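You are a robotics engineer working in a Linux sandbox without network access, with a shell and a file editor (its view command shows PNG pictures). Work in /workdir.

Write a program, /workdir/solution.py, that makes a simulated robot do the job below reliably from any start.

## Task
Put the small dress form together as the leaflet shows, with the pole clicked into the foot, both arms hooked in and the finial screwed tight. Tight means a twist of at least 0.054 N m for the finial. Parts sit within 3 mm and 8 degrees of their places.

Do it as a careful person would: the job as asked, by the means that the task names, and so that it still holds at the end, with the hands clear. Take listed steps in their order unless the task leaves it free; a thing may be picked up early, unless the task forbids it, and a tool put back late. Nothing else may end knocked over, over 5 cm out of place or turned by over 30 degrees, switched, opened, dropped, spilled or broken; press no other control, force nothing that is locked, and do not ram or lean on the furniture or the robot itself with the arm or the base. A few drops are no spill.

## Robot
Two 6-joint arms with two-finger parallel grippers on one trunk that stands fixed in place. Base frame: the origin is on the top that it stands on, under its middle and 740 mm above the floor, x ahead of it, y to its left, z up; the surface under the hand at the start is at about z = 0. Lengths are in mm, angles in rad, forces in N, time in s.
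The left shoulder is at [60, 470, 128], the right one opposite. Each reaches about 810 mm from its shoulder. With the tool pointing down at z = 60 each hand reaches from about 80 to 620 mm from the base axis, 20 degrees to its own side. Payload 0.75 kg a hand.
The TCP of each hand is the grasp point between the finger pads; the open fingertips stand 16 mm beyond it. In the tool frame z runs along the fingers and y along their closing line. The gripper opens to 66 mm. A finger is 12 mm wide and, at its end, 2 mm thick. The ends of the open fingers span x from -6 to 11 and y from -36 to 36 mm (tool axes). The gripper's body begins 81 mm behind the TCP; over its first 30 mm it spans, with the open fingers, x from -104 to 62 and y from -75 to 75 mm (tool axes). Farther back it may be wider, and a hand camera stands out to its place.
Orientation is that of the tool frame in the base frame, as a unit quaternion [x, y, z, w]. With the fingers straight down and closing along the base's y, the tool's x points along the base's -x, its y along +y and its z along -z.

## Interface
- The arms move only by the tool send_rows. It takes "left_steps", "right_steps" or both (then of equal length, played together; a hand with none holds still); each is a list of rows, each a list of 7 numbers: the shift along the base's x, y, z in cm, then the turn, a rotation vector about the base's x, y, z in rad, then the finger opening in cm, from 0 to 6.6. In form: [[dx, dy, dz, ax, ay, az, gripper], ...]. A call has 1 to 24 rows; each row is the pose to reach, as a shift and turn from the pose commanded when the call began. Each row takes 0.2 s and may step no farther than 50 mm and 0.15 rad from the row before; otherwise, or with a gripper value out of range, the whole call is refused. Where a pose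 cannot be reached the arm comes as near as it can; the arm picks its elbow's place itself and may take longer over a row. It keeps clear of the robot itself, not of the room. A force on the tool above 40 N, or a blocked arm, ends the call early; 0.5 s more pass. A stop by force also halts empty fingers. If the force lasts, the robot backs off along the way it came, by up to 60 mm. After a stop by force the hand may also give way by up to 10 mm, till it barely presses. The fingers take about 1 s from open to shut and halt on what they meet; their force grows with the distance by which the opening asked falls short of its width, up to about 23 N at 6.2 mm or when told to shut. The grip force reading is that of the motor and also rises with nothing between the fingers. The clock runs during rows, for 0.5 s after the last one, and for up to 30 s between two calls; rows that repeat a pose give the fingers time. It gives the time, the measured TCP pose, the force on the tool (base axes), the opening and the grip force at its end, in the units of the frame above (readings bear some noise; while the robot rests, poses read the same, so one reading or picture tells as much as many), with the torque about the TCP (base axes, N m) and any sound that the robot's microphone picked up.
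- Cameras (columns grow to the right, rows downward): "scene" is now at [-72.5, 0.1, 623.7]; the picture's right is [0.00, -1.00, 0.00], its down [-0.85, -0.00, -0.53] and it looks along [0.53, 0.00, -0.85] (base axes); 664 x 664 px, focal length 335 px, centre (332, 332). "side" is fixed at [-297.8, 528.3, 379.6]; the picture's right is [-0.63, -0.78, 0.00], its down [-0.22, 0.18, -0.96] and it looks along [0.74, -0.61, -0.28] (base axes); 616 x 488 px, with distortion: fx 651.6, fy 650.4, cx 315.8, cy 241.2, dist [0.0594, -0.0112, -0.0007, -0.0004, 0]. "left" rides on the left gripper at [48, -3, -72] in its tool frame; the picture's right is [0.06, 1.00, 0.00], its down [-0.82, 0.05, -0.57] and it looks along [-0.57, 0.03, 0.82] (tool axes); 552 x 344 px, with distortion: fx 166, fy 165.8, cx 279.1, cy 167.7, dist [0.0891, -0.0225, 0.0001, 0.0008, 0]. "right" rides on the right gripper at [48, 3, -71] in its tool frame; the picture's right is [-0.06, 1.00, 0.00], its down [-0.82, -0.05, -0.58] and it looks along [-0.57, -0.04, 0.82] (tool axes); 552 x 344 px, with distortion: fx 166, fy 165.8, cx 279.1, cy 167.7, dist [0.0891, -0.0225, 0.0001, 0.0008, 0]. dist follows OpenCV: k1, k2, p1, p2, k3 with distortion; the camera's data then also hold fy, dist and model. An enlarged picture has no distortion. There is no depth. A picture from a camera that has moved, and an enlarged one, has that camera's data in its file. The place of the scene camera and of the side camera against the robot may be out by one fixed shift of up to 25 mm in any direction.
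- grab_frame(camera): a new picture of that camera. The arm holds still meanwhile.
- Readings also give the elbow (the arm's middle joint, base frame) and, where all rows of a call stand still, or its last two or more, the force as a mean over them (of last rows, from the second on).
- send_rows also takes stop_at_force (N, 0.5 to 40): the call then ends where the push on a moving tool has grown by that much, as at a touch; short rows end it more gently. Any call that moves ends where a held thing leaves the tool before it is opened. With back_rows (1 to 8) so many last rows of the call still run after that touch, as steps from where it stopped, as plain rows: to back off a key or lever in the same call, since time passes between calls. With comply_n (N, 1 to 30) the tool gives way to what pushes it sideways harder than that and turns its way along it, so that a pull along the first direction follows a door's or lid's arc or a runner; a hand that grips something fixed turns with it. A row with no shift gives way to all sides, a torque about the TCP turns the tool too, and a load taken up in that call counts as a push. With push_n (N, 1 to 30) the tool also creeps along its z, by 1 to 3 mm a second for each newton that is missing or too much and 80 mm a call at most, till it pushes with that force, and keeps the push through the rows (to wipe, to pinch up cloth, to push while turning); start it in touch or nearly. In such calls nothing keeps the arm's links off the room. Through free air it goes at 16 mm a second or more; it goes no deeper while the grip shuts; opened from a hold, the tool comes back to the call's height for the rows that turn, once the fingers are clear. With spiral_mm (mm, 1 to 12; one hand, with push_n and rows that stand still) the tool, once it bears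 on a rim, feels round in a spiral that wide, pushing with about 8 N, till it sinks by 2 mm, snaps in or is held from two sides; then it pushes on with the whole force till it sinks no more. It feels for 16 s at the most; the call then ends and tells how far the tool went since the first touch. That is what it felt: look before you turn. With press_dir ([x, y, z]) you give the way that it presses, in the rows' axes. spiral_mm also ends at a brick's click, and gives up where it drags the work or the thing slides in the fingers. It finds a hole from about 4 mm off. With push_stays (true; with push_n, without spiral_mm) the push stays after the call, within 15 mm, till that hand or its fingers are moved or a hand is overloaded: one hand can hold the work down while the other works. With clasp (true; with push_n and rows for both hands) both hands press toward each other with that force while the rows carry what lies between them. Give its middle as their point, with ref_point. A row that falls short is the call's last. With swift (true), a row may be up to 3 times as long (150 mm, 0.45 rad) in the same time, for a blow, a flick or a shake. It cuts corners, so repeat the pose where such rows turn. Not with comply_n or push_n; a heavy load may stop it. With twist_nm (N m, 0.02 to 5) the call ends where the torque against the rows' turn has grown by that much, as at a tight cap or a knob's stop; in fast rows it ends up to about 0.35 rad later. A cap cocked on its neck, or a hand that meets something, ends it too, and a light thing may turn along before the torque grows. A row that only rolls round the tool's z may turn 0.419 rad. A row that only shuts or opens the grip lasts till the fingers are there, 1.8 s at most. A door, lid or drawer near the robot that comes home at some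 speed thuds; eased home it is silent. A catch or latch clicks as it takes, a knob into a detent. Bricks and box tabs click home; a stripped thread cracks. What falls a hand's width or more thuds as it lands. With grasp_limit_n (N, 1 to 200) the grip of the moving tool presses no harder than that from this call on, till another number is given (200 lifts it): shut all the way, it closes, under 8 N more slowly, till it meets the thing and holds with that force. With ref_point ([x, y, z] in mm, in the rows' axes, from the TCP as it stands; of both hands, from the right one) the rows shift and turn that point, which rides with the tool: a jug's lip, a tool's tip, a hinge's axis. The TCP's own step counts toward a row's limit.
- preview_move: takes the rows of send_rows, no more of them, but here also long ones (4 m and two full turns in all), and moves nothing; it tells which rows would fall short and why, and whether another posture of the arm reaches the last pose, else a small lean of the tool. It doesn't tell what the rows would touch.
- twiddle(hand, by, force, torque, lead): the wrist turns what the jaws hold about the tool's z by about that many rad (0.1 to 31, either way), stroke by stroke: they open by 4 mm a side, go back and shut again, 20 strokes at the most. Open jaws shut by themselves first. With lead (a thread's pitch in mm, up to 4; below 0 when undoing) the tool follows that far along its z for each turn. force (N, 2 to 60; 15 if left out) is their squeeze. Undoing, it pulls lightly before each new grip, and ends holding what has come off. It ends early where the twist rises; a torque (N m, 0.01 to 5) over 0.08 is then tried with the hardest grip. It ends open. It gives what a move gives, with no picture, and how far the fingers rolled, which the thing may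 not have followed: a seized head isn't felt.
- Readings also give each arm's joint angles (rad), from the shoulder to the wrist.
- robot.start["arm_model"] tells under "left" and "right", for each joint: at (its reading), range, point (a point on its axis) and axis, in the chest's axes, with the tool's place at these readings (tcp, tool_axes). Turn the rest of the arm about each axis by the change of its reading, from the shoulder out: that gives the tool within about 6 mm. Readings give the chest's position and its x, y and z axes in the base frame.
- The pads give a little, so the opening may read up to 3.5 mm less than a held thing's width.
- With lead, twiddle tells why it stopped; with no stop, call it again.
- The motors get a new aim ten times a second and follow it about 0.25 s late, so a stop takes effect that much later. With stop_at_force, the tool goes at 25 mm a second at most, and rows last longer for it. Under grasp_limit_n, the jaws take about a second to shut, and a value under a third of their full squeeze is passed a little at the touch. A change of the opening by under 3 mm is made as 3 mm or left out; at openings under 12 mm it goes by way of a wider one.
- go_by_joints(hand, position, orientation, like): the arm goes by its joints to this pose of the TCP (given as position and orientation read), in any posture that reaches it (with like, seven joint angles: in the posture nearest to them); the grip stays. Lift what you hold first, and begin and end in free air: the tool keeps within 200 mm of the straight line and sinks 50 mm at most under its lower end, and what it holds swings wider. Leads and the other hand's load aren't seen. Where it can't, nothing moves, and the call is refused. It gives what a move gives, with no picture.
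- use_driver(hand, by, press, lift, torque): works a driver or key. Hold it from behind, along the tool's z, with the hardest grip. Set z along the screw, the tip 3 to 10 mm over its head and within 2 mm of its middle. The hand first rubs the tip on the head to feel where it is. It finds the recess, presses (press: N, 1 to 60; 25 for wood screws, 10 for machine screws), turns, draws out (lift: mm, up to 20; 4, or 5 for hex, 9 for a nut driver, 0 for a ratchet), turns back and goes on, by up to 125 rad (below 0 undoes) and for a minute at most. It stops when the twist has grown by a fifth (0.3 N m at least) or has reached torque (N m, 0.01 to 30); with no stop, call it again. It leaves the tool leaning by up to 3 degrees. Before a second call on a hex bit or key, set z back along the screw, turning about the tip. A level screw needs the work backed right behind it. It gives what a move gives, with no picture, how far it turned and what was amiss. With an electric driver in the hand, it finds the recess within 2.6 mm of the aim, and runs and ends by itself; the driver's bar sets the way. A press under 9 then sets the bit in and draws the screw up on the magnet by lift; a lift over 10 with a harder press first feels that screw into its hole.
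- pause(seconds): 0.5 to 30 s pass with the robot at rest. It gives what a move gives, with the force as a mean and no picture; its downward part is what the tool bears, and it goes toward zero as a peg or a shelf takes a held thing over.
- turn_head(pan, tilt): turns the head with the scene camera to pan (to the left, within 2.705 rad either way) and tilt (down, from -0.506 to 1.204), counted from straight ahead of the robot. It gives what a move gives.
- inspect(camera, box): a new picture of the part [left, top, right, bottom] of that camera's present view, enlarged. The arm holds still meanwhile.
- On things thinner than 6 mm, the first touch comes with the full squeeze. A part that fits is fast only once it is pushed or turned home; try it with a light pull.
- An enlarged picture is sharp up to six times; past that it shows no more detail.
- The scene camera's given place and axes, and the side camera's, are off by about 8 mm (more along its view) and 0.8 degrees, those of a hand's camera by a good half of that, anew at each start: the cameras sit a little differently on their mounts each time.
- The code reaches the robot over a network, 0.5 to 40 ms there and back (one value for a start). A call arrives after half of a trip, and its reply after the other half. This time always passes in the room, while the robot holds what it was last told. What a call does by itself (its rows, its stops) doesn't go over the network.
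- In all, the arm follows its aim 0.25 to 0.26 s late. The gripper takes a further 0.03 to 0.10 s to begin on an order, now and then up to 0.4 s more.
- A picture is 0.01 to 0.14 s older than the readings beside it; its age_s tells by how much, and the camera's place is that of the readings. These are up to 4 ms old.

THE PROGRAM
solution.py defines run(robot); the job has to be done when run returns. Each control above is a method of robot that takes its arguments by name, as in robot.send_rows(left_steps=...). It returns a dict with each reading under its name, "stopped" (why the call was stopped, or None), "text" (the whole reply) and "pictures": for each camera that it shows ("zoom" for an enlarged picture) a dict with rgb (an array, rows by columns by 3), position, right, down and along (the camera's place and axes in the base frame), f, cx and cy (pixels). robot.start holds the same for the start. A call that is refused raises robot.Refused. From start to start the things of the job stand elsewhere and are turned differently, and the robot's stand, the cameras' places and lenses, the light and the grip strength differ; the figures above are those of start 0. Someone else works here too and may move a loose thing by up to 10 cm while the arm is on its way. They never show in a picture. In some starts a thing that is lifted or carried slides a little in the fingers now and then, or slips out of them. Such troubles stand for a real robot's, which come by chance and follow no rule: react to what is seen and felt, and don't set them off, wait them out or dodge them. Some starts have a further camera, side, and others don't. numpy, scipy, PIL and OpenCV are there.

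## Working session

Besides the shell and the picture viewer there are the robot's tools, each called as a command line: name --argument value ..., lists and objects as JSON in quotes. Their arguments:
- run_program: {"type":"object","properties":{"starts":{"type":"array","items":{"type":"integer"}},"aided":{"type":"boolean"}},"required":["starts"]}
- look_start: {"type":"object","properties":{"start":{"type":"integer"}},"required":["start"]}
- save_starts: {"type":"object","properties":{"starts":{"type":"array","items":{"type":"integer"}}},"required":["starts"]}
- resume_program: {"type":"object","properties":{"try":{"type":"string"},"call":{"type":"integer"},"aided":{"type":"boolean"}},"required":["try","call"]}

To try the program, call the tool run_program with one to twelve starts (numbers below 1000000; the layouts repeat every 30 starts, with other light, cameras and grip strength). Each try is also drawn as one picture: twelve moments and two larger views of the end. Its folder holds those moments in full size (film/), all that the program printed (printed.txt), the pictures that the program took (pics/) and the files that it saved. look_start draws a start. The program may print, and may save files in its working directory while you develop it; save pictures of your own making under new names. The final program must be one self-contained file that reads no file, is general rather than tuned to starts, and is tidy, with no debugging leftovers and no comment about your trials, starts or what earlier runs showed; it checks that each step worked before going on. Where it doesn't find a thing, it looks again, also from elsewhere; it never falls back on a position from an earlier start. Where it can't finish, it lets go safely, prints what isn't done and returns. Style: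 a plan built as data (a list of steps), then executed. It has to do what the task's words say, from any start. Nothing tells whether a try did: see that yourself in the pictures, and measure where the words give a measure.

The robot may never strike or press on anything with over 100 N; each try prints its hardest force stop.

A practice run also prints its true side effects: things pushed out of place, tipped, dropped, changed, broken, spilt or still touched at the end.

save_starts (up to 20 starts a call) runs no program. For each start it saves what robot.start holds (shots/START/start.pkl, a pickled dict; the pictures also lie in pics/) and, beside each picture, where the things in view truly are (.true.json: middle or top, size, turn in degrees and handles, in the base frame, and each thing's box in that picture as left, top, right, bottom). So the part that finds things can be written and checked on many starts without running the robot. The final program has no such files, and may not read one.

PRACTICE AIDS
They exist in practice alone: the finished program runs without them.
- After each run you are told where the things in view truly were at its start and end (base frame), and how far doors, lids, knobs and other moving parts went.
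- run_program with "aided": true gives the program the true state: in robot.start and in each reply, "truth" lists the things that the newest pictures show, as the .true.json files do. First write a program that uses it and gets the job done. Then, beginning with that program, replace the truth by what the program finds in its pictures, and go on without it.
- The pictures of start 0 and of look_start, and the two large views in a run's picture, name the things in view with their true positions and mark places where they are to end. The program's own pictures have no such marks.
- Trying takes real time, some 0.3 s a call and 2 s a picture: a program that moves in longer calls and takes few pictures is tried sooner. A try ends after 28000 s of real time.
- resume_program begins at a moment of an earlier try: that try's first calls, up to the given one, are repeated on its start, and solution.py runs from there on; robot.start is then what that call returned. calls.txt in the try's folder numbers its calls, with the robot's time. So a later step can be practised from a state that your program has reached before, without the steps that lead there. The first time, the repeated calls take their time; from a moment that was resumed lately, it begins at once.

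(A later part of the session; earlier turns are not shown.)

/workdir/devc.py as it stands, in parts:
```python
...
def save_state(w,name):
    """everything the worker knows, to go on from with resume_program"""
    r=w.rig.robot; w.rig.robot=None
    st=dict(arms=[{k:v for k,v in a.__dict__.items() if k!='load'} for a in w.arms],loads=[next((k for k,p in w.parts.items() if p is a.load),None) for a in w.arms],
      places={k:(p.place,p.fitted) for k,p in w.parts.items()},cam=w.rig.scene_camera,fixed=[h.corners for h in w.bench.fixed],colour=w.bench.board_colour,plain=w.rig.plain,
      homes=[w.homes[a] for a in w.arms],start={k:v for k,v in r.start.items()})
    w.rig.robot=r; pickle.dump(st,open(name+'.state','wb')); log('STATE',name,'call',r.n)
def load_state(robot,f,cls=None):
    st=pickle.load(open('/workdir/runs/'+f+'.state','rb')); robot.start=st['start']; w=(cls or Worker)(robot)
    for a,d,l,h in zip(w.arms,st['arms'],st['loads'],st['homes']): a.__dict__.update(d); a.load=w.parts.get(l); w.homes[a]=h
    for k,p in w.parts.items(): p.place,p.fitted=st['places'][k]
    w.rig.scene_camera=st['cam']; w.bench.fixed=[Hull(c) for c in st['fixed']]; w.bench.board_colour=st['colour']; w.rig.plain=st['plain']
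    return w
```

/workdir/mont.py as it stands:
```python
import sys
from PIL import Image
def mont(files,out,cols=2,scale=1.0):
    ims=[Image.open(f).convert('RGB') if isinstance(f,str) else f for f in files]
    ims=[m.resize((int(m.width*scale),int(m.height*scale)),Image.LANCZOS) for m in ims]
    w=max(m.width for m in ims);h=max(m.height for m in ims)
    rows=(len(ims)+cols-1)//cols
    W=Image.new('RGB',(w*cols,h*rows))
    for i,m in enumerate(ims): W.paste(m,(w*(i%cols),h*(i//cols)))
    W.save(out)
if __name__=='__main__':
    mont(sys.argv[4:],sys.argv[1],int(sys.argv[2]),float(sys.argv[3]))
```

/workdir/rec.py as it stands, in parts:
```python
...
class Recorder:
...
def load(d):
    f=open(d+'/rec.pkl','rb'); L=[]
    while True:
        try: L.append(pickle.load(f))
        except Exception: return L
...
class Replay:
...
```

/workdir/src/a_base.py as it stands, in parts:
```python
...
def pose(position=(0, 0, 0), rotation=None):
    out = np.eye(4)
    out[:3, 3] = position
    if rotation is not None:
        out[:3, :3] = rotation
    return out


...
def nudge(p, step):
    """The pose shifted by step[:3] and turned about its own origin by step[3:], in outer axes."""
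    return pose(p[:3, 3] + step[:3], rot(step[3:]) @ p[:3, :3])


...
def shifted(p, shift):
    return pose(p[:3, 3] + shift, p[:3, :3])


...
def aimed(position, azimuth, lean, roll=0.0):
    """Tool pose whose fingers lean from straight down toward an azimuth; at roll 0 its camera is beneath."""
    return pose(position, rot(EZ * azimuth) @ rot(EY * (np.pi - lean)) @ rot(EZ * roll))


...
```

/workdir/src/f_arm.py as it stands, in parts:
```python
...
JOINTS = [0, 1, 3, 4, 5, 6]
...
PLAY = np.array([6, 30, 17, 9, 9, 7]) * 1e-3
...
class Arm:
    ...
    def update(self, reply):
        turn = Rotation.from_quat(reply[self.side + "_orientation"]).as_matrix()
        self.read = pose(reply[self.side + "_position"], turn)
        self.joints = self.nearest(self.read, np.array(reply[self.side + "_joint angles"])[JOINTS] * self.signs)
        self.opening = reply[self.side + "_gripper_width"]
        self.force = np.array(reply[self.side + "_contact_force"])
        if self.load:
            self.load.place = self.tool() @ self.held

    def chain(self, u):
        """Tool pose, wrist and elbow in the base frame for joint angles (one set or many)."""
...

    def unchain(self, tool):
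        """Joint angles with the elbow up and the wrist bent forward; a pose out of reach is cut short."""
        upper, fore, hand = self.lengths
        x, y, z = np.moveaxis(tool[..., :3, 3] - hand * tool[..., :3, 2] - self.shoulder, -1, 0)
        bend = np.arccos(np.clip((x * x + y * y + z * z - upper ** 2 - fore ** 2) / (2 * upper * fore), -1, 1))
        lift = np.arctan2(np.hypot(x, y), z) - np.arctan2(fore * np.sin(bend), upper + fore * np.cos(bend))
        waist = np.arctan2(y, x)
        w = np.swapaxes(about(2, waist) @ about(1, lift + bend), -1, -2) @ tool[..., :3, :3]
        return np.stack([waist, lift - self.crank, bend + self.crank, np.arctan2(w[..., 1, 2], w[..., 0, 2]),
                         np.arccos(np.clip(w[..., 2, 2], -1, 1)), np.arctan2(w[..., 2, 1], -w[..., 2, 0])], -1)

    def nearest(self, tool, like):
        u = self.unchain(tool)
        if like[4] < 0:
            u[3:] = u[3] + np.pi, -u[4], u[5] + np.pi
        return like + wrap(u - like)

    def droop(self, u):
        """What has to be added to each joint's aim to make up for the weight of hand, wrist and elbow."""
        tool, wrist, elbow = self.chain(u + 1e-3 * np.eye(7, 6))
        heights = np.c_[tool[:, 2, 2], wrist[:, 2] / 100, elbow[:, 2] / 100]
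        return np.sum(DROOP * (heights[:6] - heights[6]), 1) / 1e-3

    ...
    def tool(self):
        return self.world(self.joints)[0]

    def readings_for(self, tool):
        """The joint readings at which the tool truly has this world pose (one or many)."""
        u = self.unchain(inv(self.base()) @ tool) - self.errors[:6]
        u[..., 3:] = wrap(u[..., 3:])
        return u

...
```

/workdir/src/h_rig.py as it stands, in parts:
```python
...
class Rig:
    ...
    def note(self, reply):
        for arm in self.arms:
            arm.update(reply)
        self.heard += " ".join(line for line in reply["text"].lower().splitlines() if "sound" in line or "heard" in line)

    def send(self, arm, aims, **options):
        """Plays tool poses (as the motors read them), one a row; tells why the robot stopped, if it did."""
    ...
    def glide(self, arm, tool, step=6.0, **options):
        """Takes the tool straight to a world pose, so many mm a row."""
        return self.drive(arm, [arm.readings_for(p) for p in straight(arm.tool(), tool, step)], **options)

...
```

```bash
cd /workdir; head -60 runs/016_start0/printed.txt | cut -c1-200; ls runs/016_start0
```

```text
  29 ['second arm [-1.4 -0.2  3. ] yaw 0 tilt 88/88']
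  29 sight left True [12.5, 6.9, 4.3]
  29 sight left True [3.9, 1.4, 3.0]
  30 sight left True [1.0, 0.7, 1.1]
  30 sight left True [0.8, 0.6, 1.0]
  30 sight left True [0.6, 0.4, 0.8]
  30 sight left True [0.6, 0.4, 0.7]
  30 sight left True [0.5, 0.4, 0.7]
  30 sight right True [9.4, 7.1, 4.0]
  31 sight right True [1.2, 3.0, 2.4]
  31 sight right True [0.7, 0.8, 1.3]
  31 sight right True [0.5, 0.7, 1.1]
  31 sight right True [0.5, 0.5, 0.9]
  31 sight right True [0.5, 0.5, 0.8]
  31 sight right True [0.4, 0.4, 0.7]
  31 STATE ready call 72
  32 spot pole 0.84 [-0.3, -0.1, 0.5, 0.0, -0.1, 0.2] [0.0, -1.1, -0.1]
     [fit001]
  32 spot pole 0.91 [-0.0, 0.1, 0.0, 1.2, 0.2, -0.2] [-0.0, 0.2, 0.0]
     [fit002]
  32 take pole left 0.6 opening 8.3 9.0
  32 regard pole 0.43 [2.2, 0.4, 0.0, 0.0, -1.0, 4.2] [0.7, 0.2, 0.7, 0.0, 0.1, 0.6] [-0.3, 0.0, 0.0]
     [fit003]
  32 regard pole 0.86 [1.0, -1.3, -0.6, -1.7, -0.2, -1.6] [0.3, 0.2, 0.4, 0.0, 0.1, 0.3] [-1.5, 0.3, 1.5]
  32 regard foot 0.91 [0.4, -0.1, -0.8, -0.0, 0.0, -0.3] [0.3, 0.2, 0.3, 0.0, 0.0, 0.2] [-1.5, 0.3, 1.5]
     [fit004]
  32 settle 4.33 [0.6, 0.2, 4.3, -0.2, -0.4, -0.3]
  32 regard pole 0.95 [0.2, -0.5, -0.6, -0.1, 0.1, -2.8] [0.3, 0.2, 0.3, 0.0, 0.1, 0.2] [-1.8, -0.4, 1.0]
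  32 regard foot 0.92 [0.3, -0.1, -0.5, 0.0, -0.1, -0.0] [0.2, 0.2, 0.2, 0.0, 0.0, 0.2] [-1.8, -0.4, 1.0]
     [fit005]
  32 settle 2.34 [-1.7, -0.1, -1.7, 0.3, 0.0, -0.1]
  32 regard pole 0.89 [0.0, -0.5, -0.4, -0.1, 0.1, -2.5] [0.3, 0.2, 0.3, 0.0, 0.1, 0.2] [-1.8, -1.4, 0.5]
  32 regard foot 0.92 [0.1, -0.0, -0.2, 0.0, -0.0, -0.0] [0.2, 0.2, 0.2, 0.0, 0.0, 0.2] [-1.8, -1.4, 0.5]
     [fit006]
  32 settle 1.45 [0.9, -0.7, 0.9, -0.3, 0.0, 0.3]
  32 regard pole 0.76 [0.7, -0.6, -1.3, -0.1, -0.4, -3.6] [0.3, 0.2, 0.4, 0.0, 0.1, 0.2] [-2.1, -1.1, 0.6]
  32 regard foot 0.91 [-0.0, -0.0, -0.0, -0.0, 0.0, 0.1] [0.2, 0.2, 0.2, 0.0, 0.0, 0.2] [-2.1, -1.1, 0.6]
     [fit007]
  32 [1.1, -0.4, 2.2, -0.2, 0.5, 4.0]
  32 STATE hover call 110
  32 29 [-0.0, 0.3, -2.3, -0.1, 0.1, -0.2] [15.4, -17.8, -1.1] [[0.0, 1.0, 168.0, 1], [0.0, 0.0, 32.0, 0]]
  32 27 [-0.4, -0.2, -0.2, 0.0, -0.0, -0.0] [15.1, -16.3, -1.2] [[-1.0, 1.0, 168.0, 0], [0.0, 0.0, 32.0, 0]]
  32 25 [-0.1, -0.4, 0.6, -0.2, -0.3, 0.1] [8.0, -7.2, 5.8] [[-1.0, 0.0, 167.0, 0], [0.0, 0.0, 32.0, 0]]
  32 23 [0.3, -0.1, 2.2, -0.6, -0.1, 0.0] [6.8, -10.0, 6.4] [[0.0, 1.0, 166.0, 0], [0.0, 0.0, 32.0, 0]]
  32 21 [0.4, -0.0, 4.2, -0.7, -0.2, 0.1] [11.5, -11.8, 9.0] [[0.0, 1.0, 166.0, 0], [0.0, 0.0, 32.0, 0]]
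  32 16 [0.5, -1.7, 9.1, -1.1, -0.8, 0.0] [9.5, -10.6, 9.7] [[0.0, -1.0, 166.0, 1], [0.0, 0.0, 32.0, 0]]
  32 12 [0.4, -2.6, 12.6, -1.4, -1.0, -0.1] [8.2, -10.1, 11.9] [[0.0, -2.0, 166.0, 1], [0.0, 0.0, 32.0, 0]]
  32 8 [0.4, -3.0, 16.6, -1.5, -1.2, -0.1] [5.3, -7.8, 10.1] [[0.0, -3.0, 166.0, 2], [0.0, 0.0, 32.0, 0]]
  32 4 [-0.1, -0.2, 12.8, -1.3, -0.7, 0.3] [3.4, -4.1, 7.2] [[0.0, 0.0, 158.0, 0], [0.0, 0.0, 32.0, 0]]
  32 0 [0.1, -0.4, 12.2, -1.3, -0.7, 0.5] [-0.4, 0.6, 6.6] [[0.0, 0.0, 154.0, 0], [0.0, 0.0, 32.0, 0]]
  32 -4 [-0.4, 0.3, 11.8, -1.0, -0.4, 0.1] [1.1, -1.7, 6.5] [[-1.0, 1.0, 149.0, 1], [0.0, 0.0, 32.0, 0]]
  32 -8 [0.1, -0.4, 10.1, -1.0, -0.4, 0.1] [3.3, -1.5, 5.3] [[0.0, 0.0, 144.0, 0], [0.0, 0.0, 32.0, 0]]
  32 -12 [0.3, -0.4, 10.1, -1.0, -0.5, 0.1] [3.4, -1.9, 7.1] [[0.0, 0.0, 140.0, 0], [0.0, 0.0, 32.0, 0]]
  32 -16 [0.6, -0.7, 13.7, -1.2, -0.7, 0.3] [1.6, 1.1, 9.9] [[0.0, 0.0, 139.0, 0], [0.0, 0.0, 32.0, 0]]
  32 -20 [1.4, -1.3, 17.4, -1.6, -0.8, 0.4] [6.5, -3.6, 13.3] [[1.0, -1.0, 139.0, 1], [0.0, 0.0, 32.0, 0]]
  32 -24 [1.7, -1.8, 21.1, -2.1, -1.0, 0.6] [5.2, -3.0, 14.8] [[2.0, -2.0, 139.0, 2], [0.0, 0.0, 32.0, 0]]
clock: 196.4
left_position: [371.8, -47.1, 118.1]
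left_orientation: [0.629, 0.694, -0.234, 0.263]
left_contact_force: [5.2, -3.0, 14.8]
calls.txt
film
film.png
fit001.jpg
fit002.jpg
fit003.jpg
fit004.jpg
fit005.jpg
fit006.jpg
fit007.jpg
fit008.jpg
hover.state
pics
printed.txt
ready.state
rec.pkl
solution.py
```

```bash
cd /workdir; python3 mont.py m1.png 2 0.6 runs/016_start0/fit00{1,3,6,7}.jpg; python3 -c "
from rec import *
L=load('runs/016_start0')
import re
for i,(n,k,r) in enumerate(L):
    t=r.get('text','')
    ex=[l for l in t.splitlines() if not re.match(r'(clock|left|right|chest|head)',l)]
    if ex and i>95 and n=='send_rows': print(i,n,ex)
print(L[120][2].keys())"
```

```text
dict_keys(['stopped', 'text', 'clock', 'left_position', 'left_orientation', 'left_contact_force', 'left_torque', 'left_gripper_width', 'left_finger_force', 'left_joint angles', 'left_elbow', 'right_position', 'right_orientation', 'right_contact_force', 'right_torque', 'right_gripper_width', 'right_finger_force', 'right_joint angles', 'right_elbow', "left joints allow a turn about the tool's z of", 'chest position', 'chest axes', 'head pan, tilt', 'truth', 'pictures'])
```

View /workdir/m1.png

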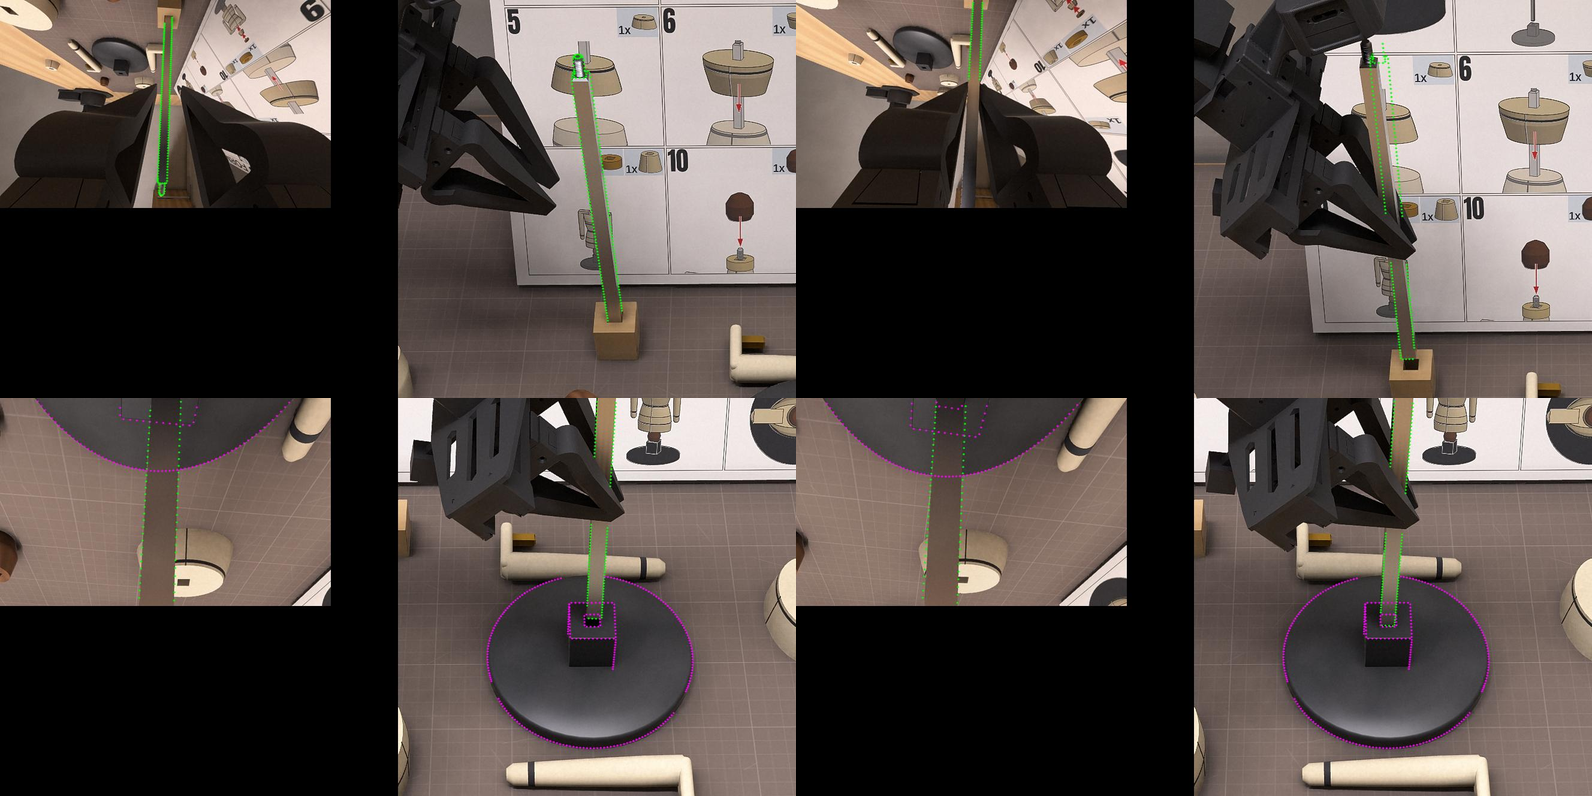

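```bash
cd /workdir; cat > t9.py <<'EOF'
exec(open('/workdir/lib.py').read()); exec(open('/workdir/devc.py').read())
def series(d,side):
    L=load(d); R=Replay(d); arm=Arm(side,R.start); out=[]; aim=arm.read
    for i,(n,k,r) in enumerate(L[1:],1):
        if 'refused' in r: continue
        if n=='go_by_joints' and k['hand']==side: aim=pose(k['position'],Rotation.from_quat(k['orientation']).as_matrix()); ok=1
        if n=='send_rows' and side+'_steps' in k:
            rows=np.array(k[side+'_steps']); aim=nudge(aim,rows[-1,:6]*(10,10,10,1,1,1)); arm.update(r)
            if r['stopped']: aim=arm.read; continue
            u=arm.joints; T=arm.chain(u)[0]; J=np.array([gap(arm.chain(u+1e-4*e)[0],T)/1e-4 for e in np.eye(6)]).T
            tau=J.T@np.r_[np.array(r[side+'_contact_force'])/1000,r[side+'_torque']]
            out.append((i,len(rows),arm.nearest(aim,u),u,tau,arm.droop(u)))
    return out
if __name__=='__main__':
  for side in('left','right'):
    S=series('runs/016_start0',side)[1:]
    E=np.array([a-u for i,n,a,u,t,d in S]); D=np.array([s[5] for s in S]); T=np.array([s[4] for s in S])
    for j in range(6):
        A=np.c_[E[:,j],D[:,j]]; c=np.linalg.lstsq(A,T[:,j],rcond=None)[0]; print(side,j,c,'res',np.std(T[:,j]-A@c).round(3),'of',T[:,j].std().round(2))
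  S=series('runs/016_start0','left')
  for p,s in zip(S,S[1:]):
    if s[0]>84: print(s[0],s[1],'daim',((s[2]-p[2])*1e3).round(1),'dq',((s[3]-p[3])*1e3).round(1),'e',((s[2]-s[3]-s[5])*1e3).round(1))
EOF
python3 t9.py
```

```text
left 0 [-201.82    0.  ] res 1.071 of 1.28
left 1 [-105.42  111.29] res 2.318 of 3.19
left 2 [-462.09  358.21] res 1.842 of 3.95
left 3 [-49.89  21.16] res 0.394 of 0.49
left 4 [  18.91 1114.92] res 1.931 of 2.32
left 5 [1.3 0. ] res 0.052 of 0.05
right 0 [-169.5    0. ] res 1.187 of 1.34
right 1 [ 41.17 -66.84] res 0.358 of 0.85
right 2 [-229.57  141.42] res 3.14 of 4.71
right 3 [-29.94 -70.11] res 0.277 of 0.47
right 4 [ 150.91 1149.91] res 1.998 of 2.75
right 5 [0.21 0.  ] res 0.043 of 0.04
87 15 daim [-326.4   44.   -62.7   62.9 -135.4 -257.6] dq [-323.6   -0.4  -70.6   63.7 -131.7 -256.1] e [-3.2 15.4  8.7 -4.  -3.9 -1.6]
90 1 daim [-12.9  14.1 -22.   50.2  -9.8 -46.8] dq [-12.7  13.9  -8.3  40.7 -10.8 -42.3] e [-3.3 15.8 -5.   5.3 -2.8 -6.1]
91 1 daim [-0.4  1.2 17.7  1.1 10.2 -2.3] dq [ -2.7   0.2   4.2  10.    1.2 -10.5] e [-1.  16.8  8.4 -3.7  6.1  2.2]
92 1 daim [  6.    1.1 -18.4 -12.9   0.6  10. ] dq [  3.4   5.6  -9.5 -15.3  11.2  11.3] e [ 1.6 12.4 -0.6 -1.2 -4.5  0.8]
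93 1 daim [ -6.8 -31.7  20.3  12.7 -14.1  -9.7] dq [-2.4  1.1  5.7 14.2 -6.2 -6.2] e [ -2.8 -20.4  14.   -2.8 -12.4  -2.7]
94 1 daim [  0.4  -2.2   0.4 -12.4  -1.9   0.4] dq [ -0.1  -1.2   8.9 -10.3 -10.5  -1.7] e [ -2.3 -21.4   5.6  -4.9  -3.8  -0.6]
97 1 daim [-10.  -17.4  39.5  29.4 -49.8 -41.1] dq [ -8.6 -13.9  36.3  20.3 -47.6 -34.6] e [ -3.7 -25.1   8.8   4.   -6.   -7.1]
98 1 daim [ -0.2  -2.6 -19.4   0.8   9.6  -2. ] dq [-1.7 -3.1 -1.7  4.8  1.9 -3.9] e [ -2.2 -24.6  -8.9  -0.1   1.6  -5.2]
99 1 daim [  6.   -1.1  -1.6 -10.6  -0.4  -0.1] dq [ 0.8 -1.9 -2.7 -3.7  2.2 -0.7] e [  3.  -23.8  -7.8  -6.9  -1.   -4.5]
100 1 daim [ 0.2 -0.1 -0.2  0.3 -9.   0. ] dq [ 2.3  0.4 -8.4 -2.5 -0.4  0.2] e [  0.9 -24.3   0.4  -4.1  -9.5  -4.7]
101 1 daim [-6.  -0.  17.   9.  -1.3 -0. ] dq [ 1.3 -0.6  5.1 -2.4 -3.2  4.3] e [ -6.4 -23.7  12.3   7.2  -7.6  -9. ]
104 1 daim [-11.5 -13.9  26.7  27.8 -38.7 -48.9] dq [-11.4 -12.1  36.2  26.7 -43.  -48.5] e [ -6.5 -25.6   2.8   8.1  -3.3  -9.4]
105 1 daim [ -0.9  -1.  -21.    1.8  11.3  -2.1] dq [ -1.    0.8 -16.5   8.1  12.1  -8. ] e [ -6.4 -27.3  -1.7   1.8  -4.   -3.5]
106 1 daim [ -0.4  -1.4  21.2 -11.2 -12.7   8.9] dq [ -2.3  -2.6  12.6  -5.5 -14.2   4.5] e [ -4.5 -26.1   6.9  -3.9  -2.4   0.9]
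107 1 daim [  6.   -0.1 -19.1   0.5  12.4  -0.4] dq [ 0.2  0.7 -8.7 -2.9  5.6 -0.1] e [  1.3 -26.9  -3.4  -0.5   4.3   0.7]
108 1 daim [ 0.7 -0.  19.3  9.   0.6  0. ] dq [ 0.9 -1.4  6.6  5.7  4.9  2.7] e [  1.  -25.5   9.3   2.9   0.   -2. ]
111 1 daim [-17.6 -15.8  27.4  32.9 -56.6 -85.3] dq [ -9.5 -13.2  31.1  21.9 -51.4 -69.2] e [ -7.2 -28.3   5.7  13.5  -5.1 -18. ]
112 1 daim [ 0.   1.4  4.5 -2.9 -5.   4.3] dq [-3.  -0.8  0.2  8.  -3.4 -9.2] e [ -4.1 -26.    9.9   2.5  -6.6  -4.5]
113 1 daim [  0.   31.4   4.4 -12.   -4.9  11.3] dq [ -0.6  -1.1   8.   -3.7 -12.1   6.9] e [-3.5  6.5  6.4 -5.8  0.6 -0.1]
114 1 daim [ 6.   1.5  4.4 -3.   4.1  4.3] dq [  3.6  -0.2   4.7 -15.3  -2.7  12.6] e [-1.1  8.2  6.1  6.6  7.3 -8.4]
115 1 daim [-6.   1.5  4.3  6.  -4.9 -2.6] dq [-0.4 -2.   4.6 -1.2 -6.2  2.3] e [ -6.7  11.7   5.8  13.7   8.7 -13.2]
116 1 daim [  0.    3.9  10.5  -7.8 -21.1  18. ] dq [ -2.4   0.6   2.9  -3.7 -13.    9.3] e [-4.3 15.1 13.3  9.6  0.6 -4.5]
117 1 daim [ 0.   3.3  8.1 -6.4 -9.5  9. ] dq [-1.1  0.   4.3 -6.5 -9.2  9.9] e [-3.2 18.3 17.2  9.7  0.3 -5.5]
118 1 daim [ 6.   3.5  7.9 -6.5 -9.4  9.1] dq [-1.  -0.8  2.7 -1.7 -6.   3.3] e [ 3.8 22.5 22.4  4.9 -3.2  0.3]
119 1 daim [  0.    3.6   7.7 -15.6  -9.3   9.2] dq [  2.8   0.   24.1 -12.4 -13.6  10.1] e [ 1.  26.   5.9  1.7  1.  -0.7]
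120 1 daim [ 0.   3.7  7.5 -6.8 -9.2  9.3] dq [ -0.6   4.3   8.5  -5.2 -12.2   5. ] e [ 1.7 25.4  4.8  0.   4.   3.6]
121 1 daim [ 0.   3.9  7.2 -6.9 -0.1  9.4] dq [ 2.1  5.4  3.7 -8.7  2.8 14.1] e [-0.4 23.9  8.3  1.9  1.1 -1.1]
122 1 daim [ -6.    4.    7.   -7.1 -18.    9.5] dq [ -0.7   8.1   5.7  -7.  -12.3   9.3] e [-5.7 20.   9.6  1.7 -4.7 -0.8]
123 1 daim [ 0.   4.2  6.8 -7.2 -8.9  9.7] dq [ 0.2  4.1  7.2 -7.4 -9.6 10.8] e [-6.  20.1  9.2  1.9 -4.  -1.9]
124 1 daim [ 0.   4.3  6.6 -7.4 -8.8  9.8] dq [-0.8 -0.8  4.6 -2.7 -9.2  4.1] e [-5.1 25.1 11.2 -2.8 -3.5  3.8]
125 1 daim [ 0.   4.4  6.4 -7.5 -8.7  9.9] dq [  0.6   0.5   3.9 -10.8  -9.9   8.9] e [-5.7 29.1 13.7  0.5 -2.3  4.8]
126 1 daim [ 0.   4.6  6.2 -7.7 -8.6 10.1] dq [ -0.3  -1.1   6.9 -10.7 -12.6   9.3] e [-5.5 34.8 13.   3.5  1.7  5.5]
```

```bash
cd /workdir; cat > exp7.py <<'EOF'
exec(open('/workdir/lib.py').read()); exec(open('/workdir/devc.py').read())
def run(robot):
    robot=Recorder(robot); w=load_state(robot,'016_start0/hover'); arm=w.arms[0]; rig=w.rig
    rig.glide(arm,shifted(arm.tool(),30*EZ))
    def rep(tag,fn):
        u,T=arm.joints,arm.read; fn(); print(tag,'dq',((arm.joints-u)*1e3).round(1),'dx',gap(arm.read,T)[:3].round(1),'e',((arm.nearest(arm.aim,u)-arm.joints-arm.droop(u))*1e3).round(0))
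    for i in range(4): rep('same1',lambda:rig.send(arm,[arm.aim]))
    for i in range(2): rep('same6',lambda:rig.send(arm,[arm.aim]*6))
    rep('pause',lambda:rig.note(robot.pause(seconds=2)))
    for i in range(8): rep('z+.1',lambda:rig.send(arm,[shifted(arm.aim,.1*EZ)]))
    for i in range(8): rep('z+.5',lambda:rig.send(arm,[shifted(arm.aim,.5*EZ)]))
    for i in range(8): rep('z+.5h',lambda:rig.send(arm,[shifted(arm.aim,.5*EZ)]*5))
    for i in range(8): rep('pitch',lambda:rig.send(arm,[arm.chain(arm.nearest(arm.aim,arm.joints)+.003*np.eye(6)[4])[0]]*2))
EOF
cp exp7.py solution.py
```

```text
(no output)
```

resume_program --try "016_start0" --call 110

```text
start 0: the program ran to its end; ended at 226 s after 40 calls; force stops 0; side effects: form pole is still touched; picture: runs/017_start0/film.png
truly, at the start (base frame, mm): wooden stem middle [264.0, -187.0, 24.0], turned -42.0 degrees; hip block middle [299.0, 101.0, 28.0], turned -6.0 degrees; waist block middle [415.0, -185.0, 23.0], turned -173.0 degrees; chest block middle [374.0, -325.0, 26.0], turned -173.0 degrees; shoulder block middle [427.0, 264.0, 23.0], turned -36.0 degrees; neck block middle [147.0, -103.0, 11.0], turned -35.0 degrees; neck plate middle [258.0, 272.0, 14.0], turned -148.0 degrees; padded arm middle [280.0, -42.0, 17.0], turned 0.0 degrees; padded arm middle [466.0, -38.0, 17.0], turned -180.0 degrees; square pole middle [485.0, 95.0, 123.0], turned -90.0 degrees; finial middle [418.0, 115.0, 22.0], turned -101.0 degrees; dress form foot middle [380.0, -40.0, 32.0], turned -90.0 degrees; brown project board middle [470.0, -40.0, 19.0], turned -90.0 degrees; leaflet middle [634.0, -40.0, 142.0], turned -90.0 degrees
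truly, at the end (base frame, mm): wooden stem middle [264.0, -187.0, 24.0], turned -42.0 degrees; hip block middle [299.0, 101.0, 28.0], turned -6.0 degrees; waist block middle [415.0, -185.0, 23.0], turned -173.0 degrees; chest block middle [374.0, -325.0, 26.0], turned -173.0 degrees; shoulder block middle [427.0, 264.0, 23.0], turned -36.0 degrees; neck block middle [147.0, -103.0, 11.0], turned -35.0 degrees; neck plate middle [258.0, 272.0, 14.0], turned -148.0 degrees; padded arm middle [280.0, -42.0, 17.0], turned 0.0 degrees; padded arm middle [466.0, -38.0, 17.0], turned -180.0 degrees; square pole middle [376.0, -36.0, 218.0], turned -88.0 degrees; finial middle [418.0, 115.0, 22.0], turned -101.0 degrees; dress form foot middle [380.0, -40.0, 32.0], turned -90.0 degrees; brown project board middle [470.0, -40.0, 19.0], turned -90.0 degrees; leaflet middle [634.0, -40.0, 142.0], turned -90.0 degrees
-0.1 -3.1 -0.9] dx [ 0.1 -0.1  0.3] e [ -0. -20.  -2.  -2.   4.  -3.]
z+.1 dq [ 0.  -0.1 -0.6  0.2  0.6 -0.3] dx [0.  0.  0.2] e [ -0. -20.  -2.  -2.   4.  -2.]
z+.1 dq [ 0.4 -0.  -1.2  0.2  3.2 -0.7] dx [-0.1  0.3  0.2] e [ -0. -20.  -1.  -2.   1.  -2.]
z+.5 dq [-0.3 -0.  -1.   0.5  0.8 -0.8] dx [-0.1 -0.1  0.3] e [ -0. -20.  -2.  -2.   2.  -2.]
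z+.5 dq [-0.  -0.7  0.1  0.2  0.5 -0.3] dx [-0.1  0.1  0.3] e [ -0. -20.  -3.  -2.   3.  -2.]
z+.5 dq [ 0.3 -1.2  1.2 -0.2 -1.8  0.8] dx [0.2 0.1 0.4] e [ -0. -18.  -6.  -1.   6.  -4.]
z+.5 dq [ 0.  -0.1 -0.9  0.3  0.9 -0.5] dx [0.  0.  0.3] e [ -0. -18.  -7.  -1.   6.  -4.]
z+.5 dq [-0.7 -0.8 -0.1  3.8  2.3 -4.3] dx [-0.3  0.4  0. ] e [  0. -18.  -9.  -4.   6.  -1.]
z+.5 dq [ 0.2  0.4 -0.  -3.4 -0.3  3.1] dx [-0.2 -0.3  0. ] e [  0. -18. -10.  -1.   7.  -5.]
z+.5 dq [ 0.1  1.2 -7.5  1.9  7.6 -3.7] dx [ 0.  -0.1  1.5] e [  0. -19.  -4.  -2.   1.  -2.]
z+.5 dq [-0.2 -1.4  1.5  0.  -2.1  0.3] dx [0.  0.  0.4] e [  0. -18.  -8.  -1.   5.  -3.]
z+.5h dq [ 0.2  0.3 -5.7  1.4  5.6 -1.2] dx [0.1 0.  1.5] e [  0. -18.  -3.  -2.   1.  -3.]
z+.5h dq [ 0.2 -2.3  2.2 -0.  -2.4 -0.8] dx [0.1 0.2 0.7] e [ -0. -16.  -7.  -2.   5.  -3.]
z+.5h dq [ 0.2  1.1 -4.5  0.   3.8  1.6] dx [ 0.1 -0.2  0.8] e [ -0. -17.  -4.  -1.   2.  -6.]
z+.5h dq [-0.2 -1.3  0.3  0.4 -1.7 -1.7] dx [ 0.1 -0.1  0.8] e [ -0. -16.  -6.  -1.   6.  -5.]
z+.5h dq [-0.5 -0.9 -0.8  0.8  1.4 -1.4] dx [-0.3  0.   0.7] e [  0. -15.  -7.  -2.   6.  -4.]
z+.5h dq [-0.  -0.7 -0.9  0.5  1.4 -0.8] dx [-0.1  0.1  0.6] e [  0. -14.  -8.  -2.   6.  -4.]
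z+.5h dq [ 0.4 -0.5 -0.9  0.2  1.4 -0.2] dx [0.1 0.2 0.5] e [ -0. -14.  -9.  -1.   6.  -5.]
z+.5h dq [-0.7 -0.9 -5.8  4.5  3.9 -4.5] dx [ 0.2 -0.1  2.2] e [  1. -13.  -5.  -5.   3.  -1.]
pitch dq [ 0.5 -0.3  0.3 -2.6  0.2  1.4] dx [-0.1  0.   0.2] e [  0. -13.  -5.  -3.   6.  -3.]
pitch dq [-0.6 -0.7  0.1  1.2  8.5 -3. ] dx [-1.4  0.9 -0.5] e [  1. -12.  -5.  -4.   1.   0.]
pitch dq [ 0.2 -0.1 -1.  -0.6  1.   1.4] dx [0.  0.  0.4] e [  0. -12.  -4.  -3.   3.  -1.]
pitch dq [ 0.6 -0.8  1.4 -2.7 -2.2  2.1] dx [ 0.1 -0.1  0.3] e [ -0. -11.  -6.  -1.   8.  -3.]
pitch dq [-1.   1.4 -4.9  4.6 10.4 -7.2] dx [-0.9  0.5 -0.1] e [  1. -12.  -1.  -5.   1.   4.]
pitch dq [ 0.  -0.1 -1.2  0.3  1.2 -0.6] dx [0.  0.  0.4] e [  1. -12.   1.  -6.   2.   5.]
pitch dq [ 1.4 -1.6  3.1 -4.2 -2.   6.5] dx [0.1 0.3 0.2] e [ -0. -11.  -2.  -1.   7.  -2.]
pitch dq [-0.9  0.1 -1.7  3.9  4.9 -5.1] dx [-0.5  0.4 -0.1] e [  0. -11.  -1.  -5.   5.   3.]
```

```bash
cd /workdir; head -16 runs/017_start0/printed.txt; python3 - <<'EOF'
exec(open('/workdir/lib.py').read()); exec(open('/workdir/devc.py').read())
L=load('runs/017_start0'); arm=Arm('left',Replay('runs/016_start0').start); p=None
for n,k,r in L[1:]:
    arm.update(r); q=np.array(r['left_joint angles'])[JOINTS]*arm.signs
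    print(((arm.joints-q)*1e3).round(1), ((q-p)*1e3).round(0) if p is not None else '', r['left_orientation']); p=q
EOF
```

```text
same1 dq [ 0.4 -0.7 -3.   0.1  1.7  0.7] dx [ 0.3 -0.1  1.5] e [  0. -28.  -4.  -3.   2.  -3.]
same1 dq [ 0.8  0.1 -1.3 -2.4  1.5  1.1] dx [0.1 0.  0.5] e [ -1. -28.  -3.  -1.   1.  -4.]
same1 dq [-0.6 -1.   1.2  0.2 -2.3 -0.1] dx [-0.1 -0.2  0.3] e [  0. -27.  -4.  -1.   3.  -4.]
same1 dq [ 0.2  0.1 -1.5  0.3  1.3 -0.6] dx [0.1 0.  0.4] e [ -0. -27.  -2.  -1.   2.  -4.]
same6 dq [ 0.2 -2.   0.  -0.4 -0.1  1.4] dx [0.  0.1 1.2] e [ -0. -25.  -2.  -1.   2.  -5.]
same6 dq [-0.4 -0.2 -0.7  0.5 -1.2 -0.5] dx [ 0.1 -0.3  0.5] e [  0. -25.  -2.  -1.   3.  -5.]
pause dq [-0.1 -2.5  0.4  0.6 -0.  -0.7] dx [-0.1  0.2  1.3] e [  0. -22.  -2.  -2.   3.  -4.]
z+.1 dq [ 0.2 -0.1 -0.6 -0.7  0.7  1.6] dx [0.  0.  0.3] e [ -0. -22.  -2.  -1.   3.  -6.]
z+.1 dq [ 0.1 -0.4 -0.   0.1  0.4 -0.1] dx [0.  0.1 0.2] e [ -0. -22.  -2.  -1.   2.  -6.]
z+.1 dq [-0.1  0.1 -1.8  1.3  1.5 -2.7] dx [0.1 0.  0.4] e [ -0. -22.  -0.  -2.   1.  -3.]
z+.1 dq [ 0.  -0.1 -0.9  0.3  0.9 -0.5] dx [0.  0.  0.3] e [ -0. -22.   0.  -2.   1.  -3.]
z+.1 dq [ 0.1 -0.4 -0.   0.1  0.4 -0.1] dx [0.  0.1 0.2] e [ -0. -21.  -0.  -2.   1.  -3.]
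z+.1 dq [-0.2 -1.2  1.8 -0.1 -3.1 -0.9] dx [ 0.1 -0.1  0.3] e [ -0. -20.  -2.  -2.   4.  -3.]
z+.1 dq [ 0.  -0.1 -0.6  0.2  0.6 -0.3] dx [0.  0.  0.2] e [ -0. -20.  -2.  -2.   4.  -2.]
z+.1 dq [ 0.4 -0.  -1.2  0.2  3.2 -0.7] dx [-0.1  0.3  0.2] e [ -0. -20.  -1.  -2.   1.  -2.]
z+.5 dq [-0.3 -0.  -1.   0.5  0.8 -0.8] dx [-0.1 -0.1  0.3] e [ -0. -20.  -2.  -2.   2.  -2.]
[-1.3 -1.3 -0.   2.1  0.3 -2.8]  [0.653, 0.684, -0.223, 0.238]
[-0.9  0.   0.9  2.2 -0.1 -1.1] [ 0. -2. -4.  0.  2. -1.] [0.653, 0.683, -0.223, 0.239]
[-0.   0.1 -0.4 -2.2  1.4 -0. ] [0. 0. 0. 2. 0. 0.] [0.653, 0.683, -0.224, 0.239]
[-0.6 -0.9  2.8 -2.  -0.9 -0.1] [ 0.  0. -2.  0.  0.  0.] [0.653, 0.683, -0.224, 0.24]
[-0.4 -0.7  1.3 -1.6  0.4 -0.6] [0. 0. 0. 0. 0. 0.] [0.653, 0.683, -0.224, 0.24]
[-0.3 -0.7  2.3 -2.  -0.6  0.8] [ 0. -2. -1.  0.  1.  0.] [0.653, 0.682, -0.224, 0.241]
[-0.6 -0.9  1.6 -1.5 -1.8  0.3] [0. 0. 0. 0. 0. 0.] [0.653, 0.682, -0.224, 0.242]
[-0.7 -2.5  4.  -0.9 -1.9 -0.4] [ 0. -1. -2.  0.  0.  0.] [0.653, 0.682, -0.224, 0.243]
[-0.5 -2.6  3.4 -1.6 -1.1  1.2] [0. 0. 0. 0. 0. 0.] [0.653, 0.681, -0.224, 0.243]
[-0.4 -1.   3.3 -1.6 -0.7  1.1] [ 0. -2.  0.  0.  0.  0.] [0.653, 0.681, -0.224, 0.243]
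[-0.4 -0.8  1.6 -0.2  0.8  0.4] [ 0.  0.  0.  0.  0. -2.] [0.653, 0.682, -0.224, 0.243]
[-0.4 -0.9  0.7  0.1  1.6 -0.1] [0. 0. 0. 0. 0. 0.] [0.653, 0.682, -0.224, 0.243]
[-0.3 -1.3  0.6  0.1  2.  -0.2] [0. 0. 0. 0. 0. 0.] [0.653, 0.682, -0.224, 0.243]
[-0.5 -2.5  2.4  0.1 -1.1 -1. ] [0. 0. 0. 0. 0. 0.] [0.652, 0.682, -0.224, 0.244]
[-0.5 -0.5  1.8  0.3 -2.5 -1.3] [ 0. -2.  0.  0.  2.  0.] [0.652, 0.682, -0.224, 0.244]
[-0.1 -0.5  0.6 -1.5 -1.3 -0. ] [ 0.  0.  0.  2.  2. -2.] [0.652, 0.682, -0.224, 0.243]
[-0.4 -0.6  1.6 -1.1 -0.6 -0.9] [ 0.  0. -2.  0.  0.  0.] [0.652, 0.682, -0.224, 0.243]
[-0.5 -1.2  1.7 -0.9 -0.1 -1.2] [0. 0. 0. 0. 0. 0.] [0.652, 0.682, -0.224, 0.243]
[-0.2 -2.4  2.9 -1.1 -1.9  1.6] [ 0.  0.  0.  0.  0. -2.] [0.652, 0.682, -0.224, 0.244]
[-0.2 -0.5  2.  -0.8 -1.   1.1] [ 0. -2.  0.  0.  0.  0.] [0.652, 0.682, -0.224, 0.244]
[-0.9 -1.2  4.   1.  -1.7 -0.2] [ 0.  0. -2.  2.  3. -3.] [0.652, 0.683, -0.223, 0.243]
[-0.7 -0.8  4.  -2.4 -2.   2.9] [0. 0. 0. 0. 0. 0.] [0.652, 0.682, -0.224, 0.243]
[-0.6  0.4 -0.5 -1.5 -0.3 -0.9] [ 0.  0. -3.  1.  6.  0.] [0.652, 0.682, -0.224, 0.242]
[-0.8 -1.   3.  -1.5 -2.4 -0.5] [ 0.  0. -2.  0.  0.  0.] [0.652, 0.682, -0.224, 0.243]
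[-0.6  0.3 -0.8 -0.1  0.2  0.3] [ 0. -1. -2.  0.  3. -2.] [0.653, 0.682, -0.224, 0.243]
[-0.4 -1.9  2.4 -0.1 -2.2 -0.5] [ 0.  0. -1.  0.  0.  0.] [0.652, 0.682, -0.224, 0.244]
[-0.2 -0.8 -0.1 -0.1  1.6  1.2] [ 0.  0. -2.  0.  0.  0.] [0.653, 0.681, -0.224, 0.244]
[-0.4 -0.1  0.2  0.3 -0.1 -0.5] [ 0. -2.  0.  0.  0.  0.] [0.652, 0.681, -0.224, 0.245]
[-0.9 -1.   1.3 -0.9 -0.7  0. ] [ 0.  0. -2.  2.  2. -2.] [0.652, 0.681, -0.224, 0.245]
[-0.9 -1.7  2.5 -0.4 -1.3 -0.8] [ 0.  0. -2.  0.  2.  0.] [0.652, 0.681, -0.224, 0.245]
[-0.5 -0.2  1.6 -0.3 -0.9 -0. ] [ 0. -2.  0.  0.  1. -1.] [0.652, 0.681, -0.224, 0.245]
[-1.2 -1.1  1.8  0.2 -1.  -0.5] [ 0.  0. -6.  4.  4. -4.] [0.652, 0.681, -0.223, 0.246]
[-0.7 -1.4  2.1 -2.3 -0.8  0.9] [0. 0. 0. 0. 0. 0.] [0.652, 0.681, -0.224, 0.246]
[-1.2 -2.1  2.2 -1.1 -2.3 -0.2] [ 0.  0.  0.  0. 10. -2.] [0.653, 0.682, -0.224, 0.242]
[-1.  -2.2  3.2 -1.7 -1.3  1.3] [ 0.  0. -2.  0.  0.  0.] [0.653, 0.681, -0.224, 0.242]
[-0.4 -1.   4.6 -4.5 -3.5  3.3] [ 0. -2.  0.  0.  0.  0.] [0.653, 0.681, -0.225, 0.243]
[-1.5  0.4 -0.3  0.1 -0.1 -2.8] [ 0.  0.  0.  0.  7. -1.] [0.653, 0.682, -0.224, 0.239]
[-1.5  0.3  0.5  0.4  1.1 -3.5] [ 0.  0. -2.  0.  0.  0.] [0.653, 0.682, -0.224, 0.239]
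[-0.1 -1.3  3.6 -3.7 -2.9  3. ] [0. 0. 0. 0. 2. 0.] [0.654, 0.681, -0.225, 0.24]
[-1.  -1.2  1.9  0.2 -2.  -2.1] [0. 0. 0. 0. 4. 0.] [0.654, 0.682, -0.224, 0.238]
```

```bash
cd /workdir
python3 - <<'EOF'
s=open('src/f_arm.py').read()
s=s.replace('''        self.joints = self.nearest(self.read, np.array(reply[self.side + "_joint angles"])[JOINTS] * self.signs)
''','''        counts = np.array(reply[self.side + "_joint angles"])[JOINTS] * self.signs
        weights = np.array([30, 30, 30, 1200, 1200, 1200])
        rows = np.vstack([weights[:, None] * self.jacobian(counts), 1200 * np.eye(6)])
        misses = np.r_[weights * gap(self.read, self.chain(counts)[0]), np.zeros(6)]
        self.joints = counts + np.linalg.lstsq(rows, misses, rcond=None)[0]
''')
s=s.replace('''    def unchain(self''','''    def jacobian(self, u):
        tools = self.chain(u + 1e-5 * np.eye(7, 6))[0]
        return np.array([gap(tool, tools[6]) for tool in tools[:6]]).T / 1e-5

    def unchain(self''')
open('src/f_arm.py','w').write(s)
EOF
cat > exp7.py <<'EOF'
exec(open('/workdir/lib.py').read()); exec(open('/workdir/devc.py').read())
def run(robot):
    robot=Recorder(robot); w=load_state(robot,'016_start0/hover'); rig=w.rig; out=[]
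    rig.glide(w.arms[0],shifted(w.arms[0].tool(),60*EZ))
    for arm,T in ((w.arms[0],None),(w.arms[0],aimed((0,60,330),-90*DEG,50*DEG)),(w.arms[1],aimed((-60,-150,120),60*DEG,45*DEG))):
        if T is not None: w.go(arm,arm.readings_for(T))
        for f in (0,0,.5,1,-.5,-1,0,1.5,-1.5,2,-2,0):
            u=arm.joints; a=u+arm.droop(u)+f*PLAY/2*.6
            rig.send(arm,[arm.chain(a)[0]]); u1=arm.joints; t=robot.last['clock']
            rig.note(robot.pause(seconds=3)); u2=arm.joints; dt=robot.last['clock']-t
            out.append((arm.side,u,a,u1,u2,dt,arm.droop(u)))
            print('%4.1f'%f,'jump',((u1-u)*1e3).round(1),'e',((a-arm.droop(u)-(u1+u2)/2)*1e3).round(1),'v',((u2-u1)/dt*1e3).round(2))
        print()
    pickle.dump(out,open('creep.pkl','wb'))
EOF
cp exp7.py solution.py
```

```text
(no output)
```

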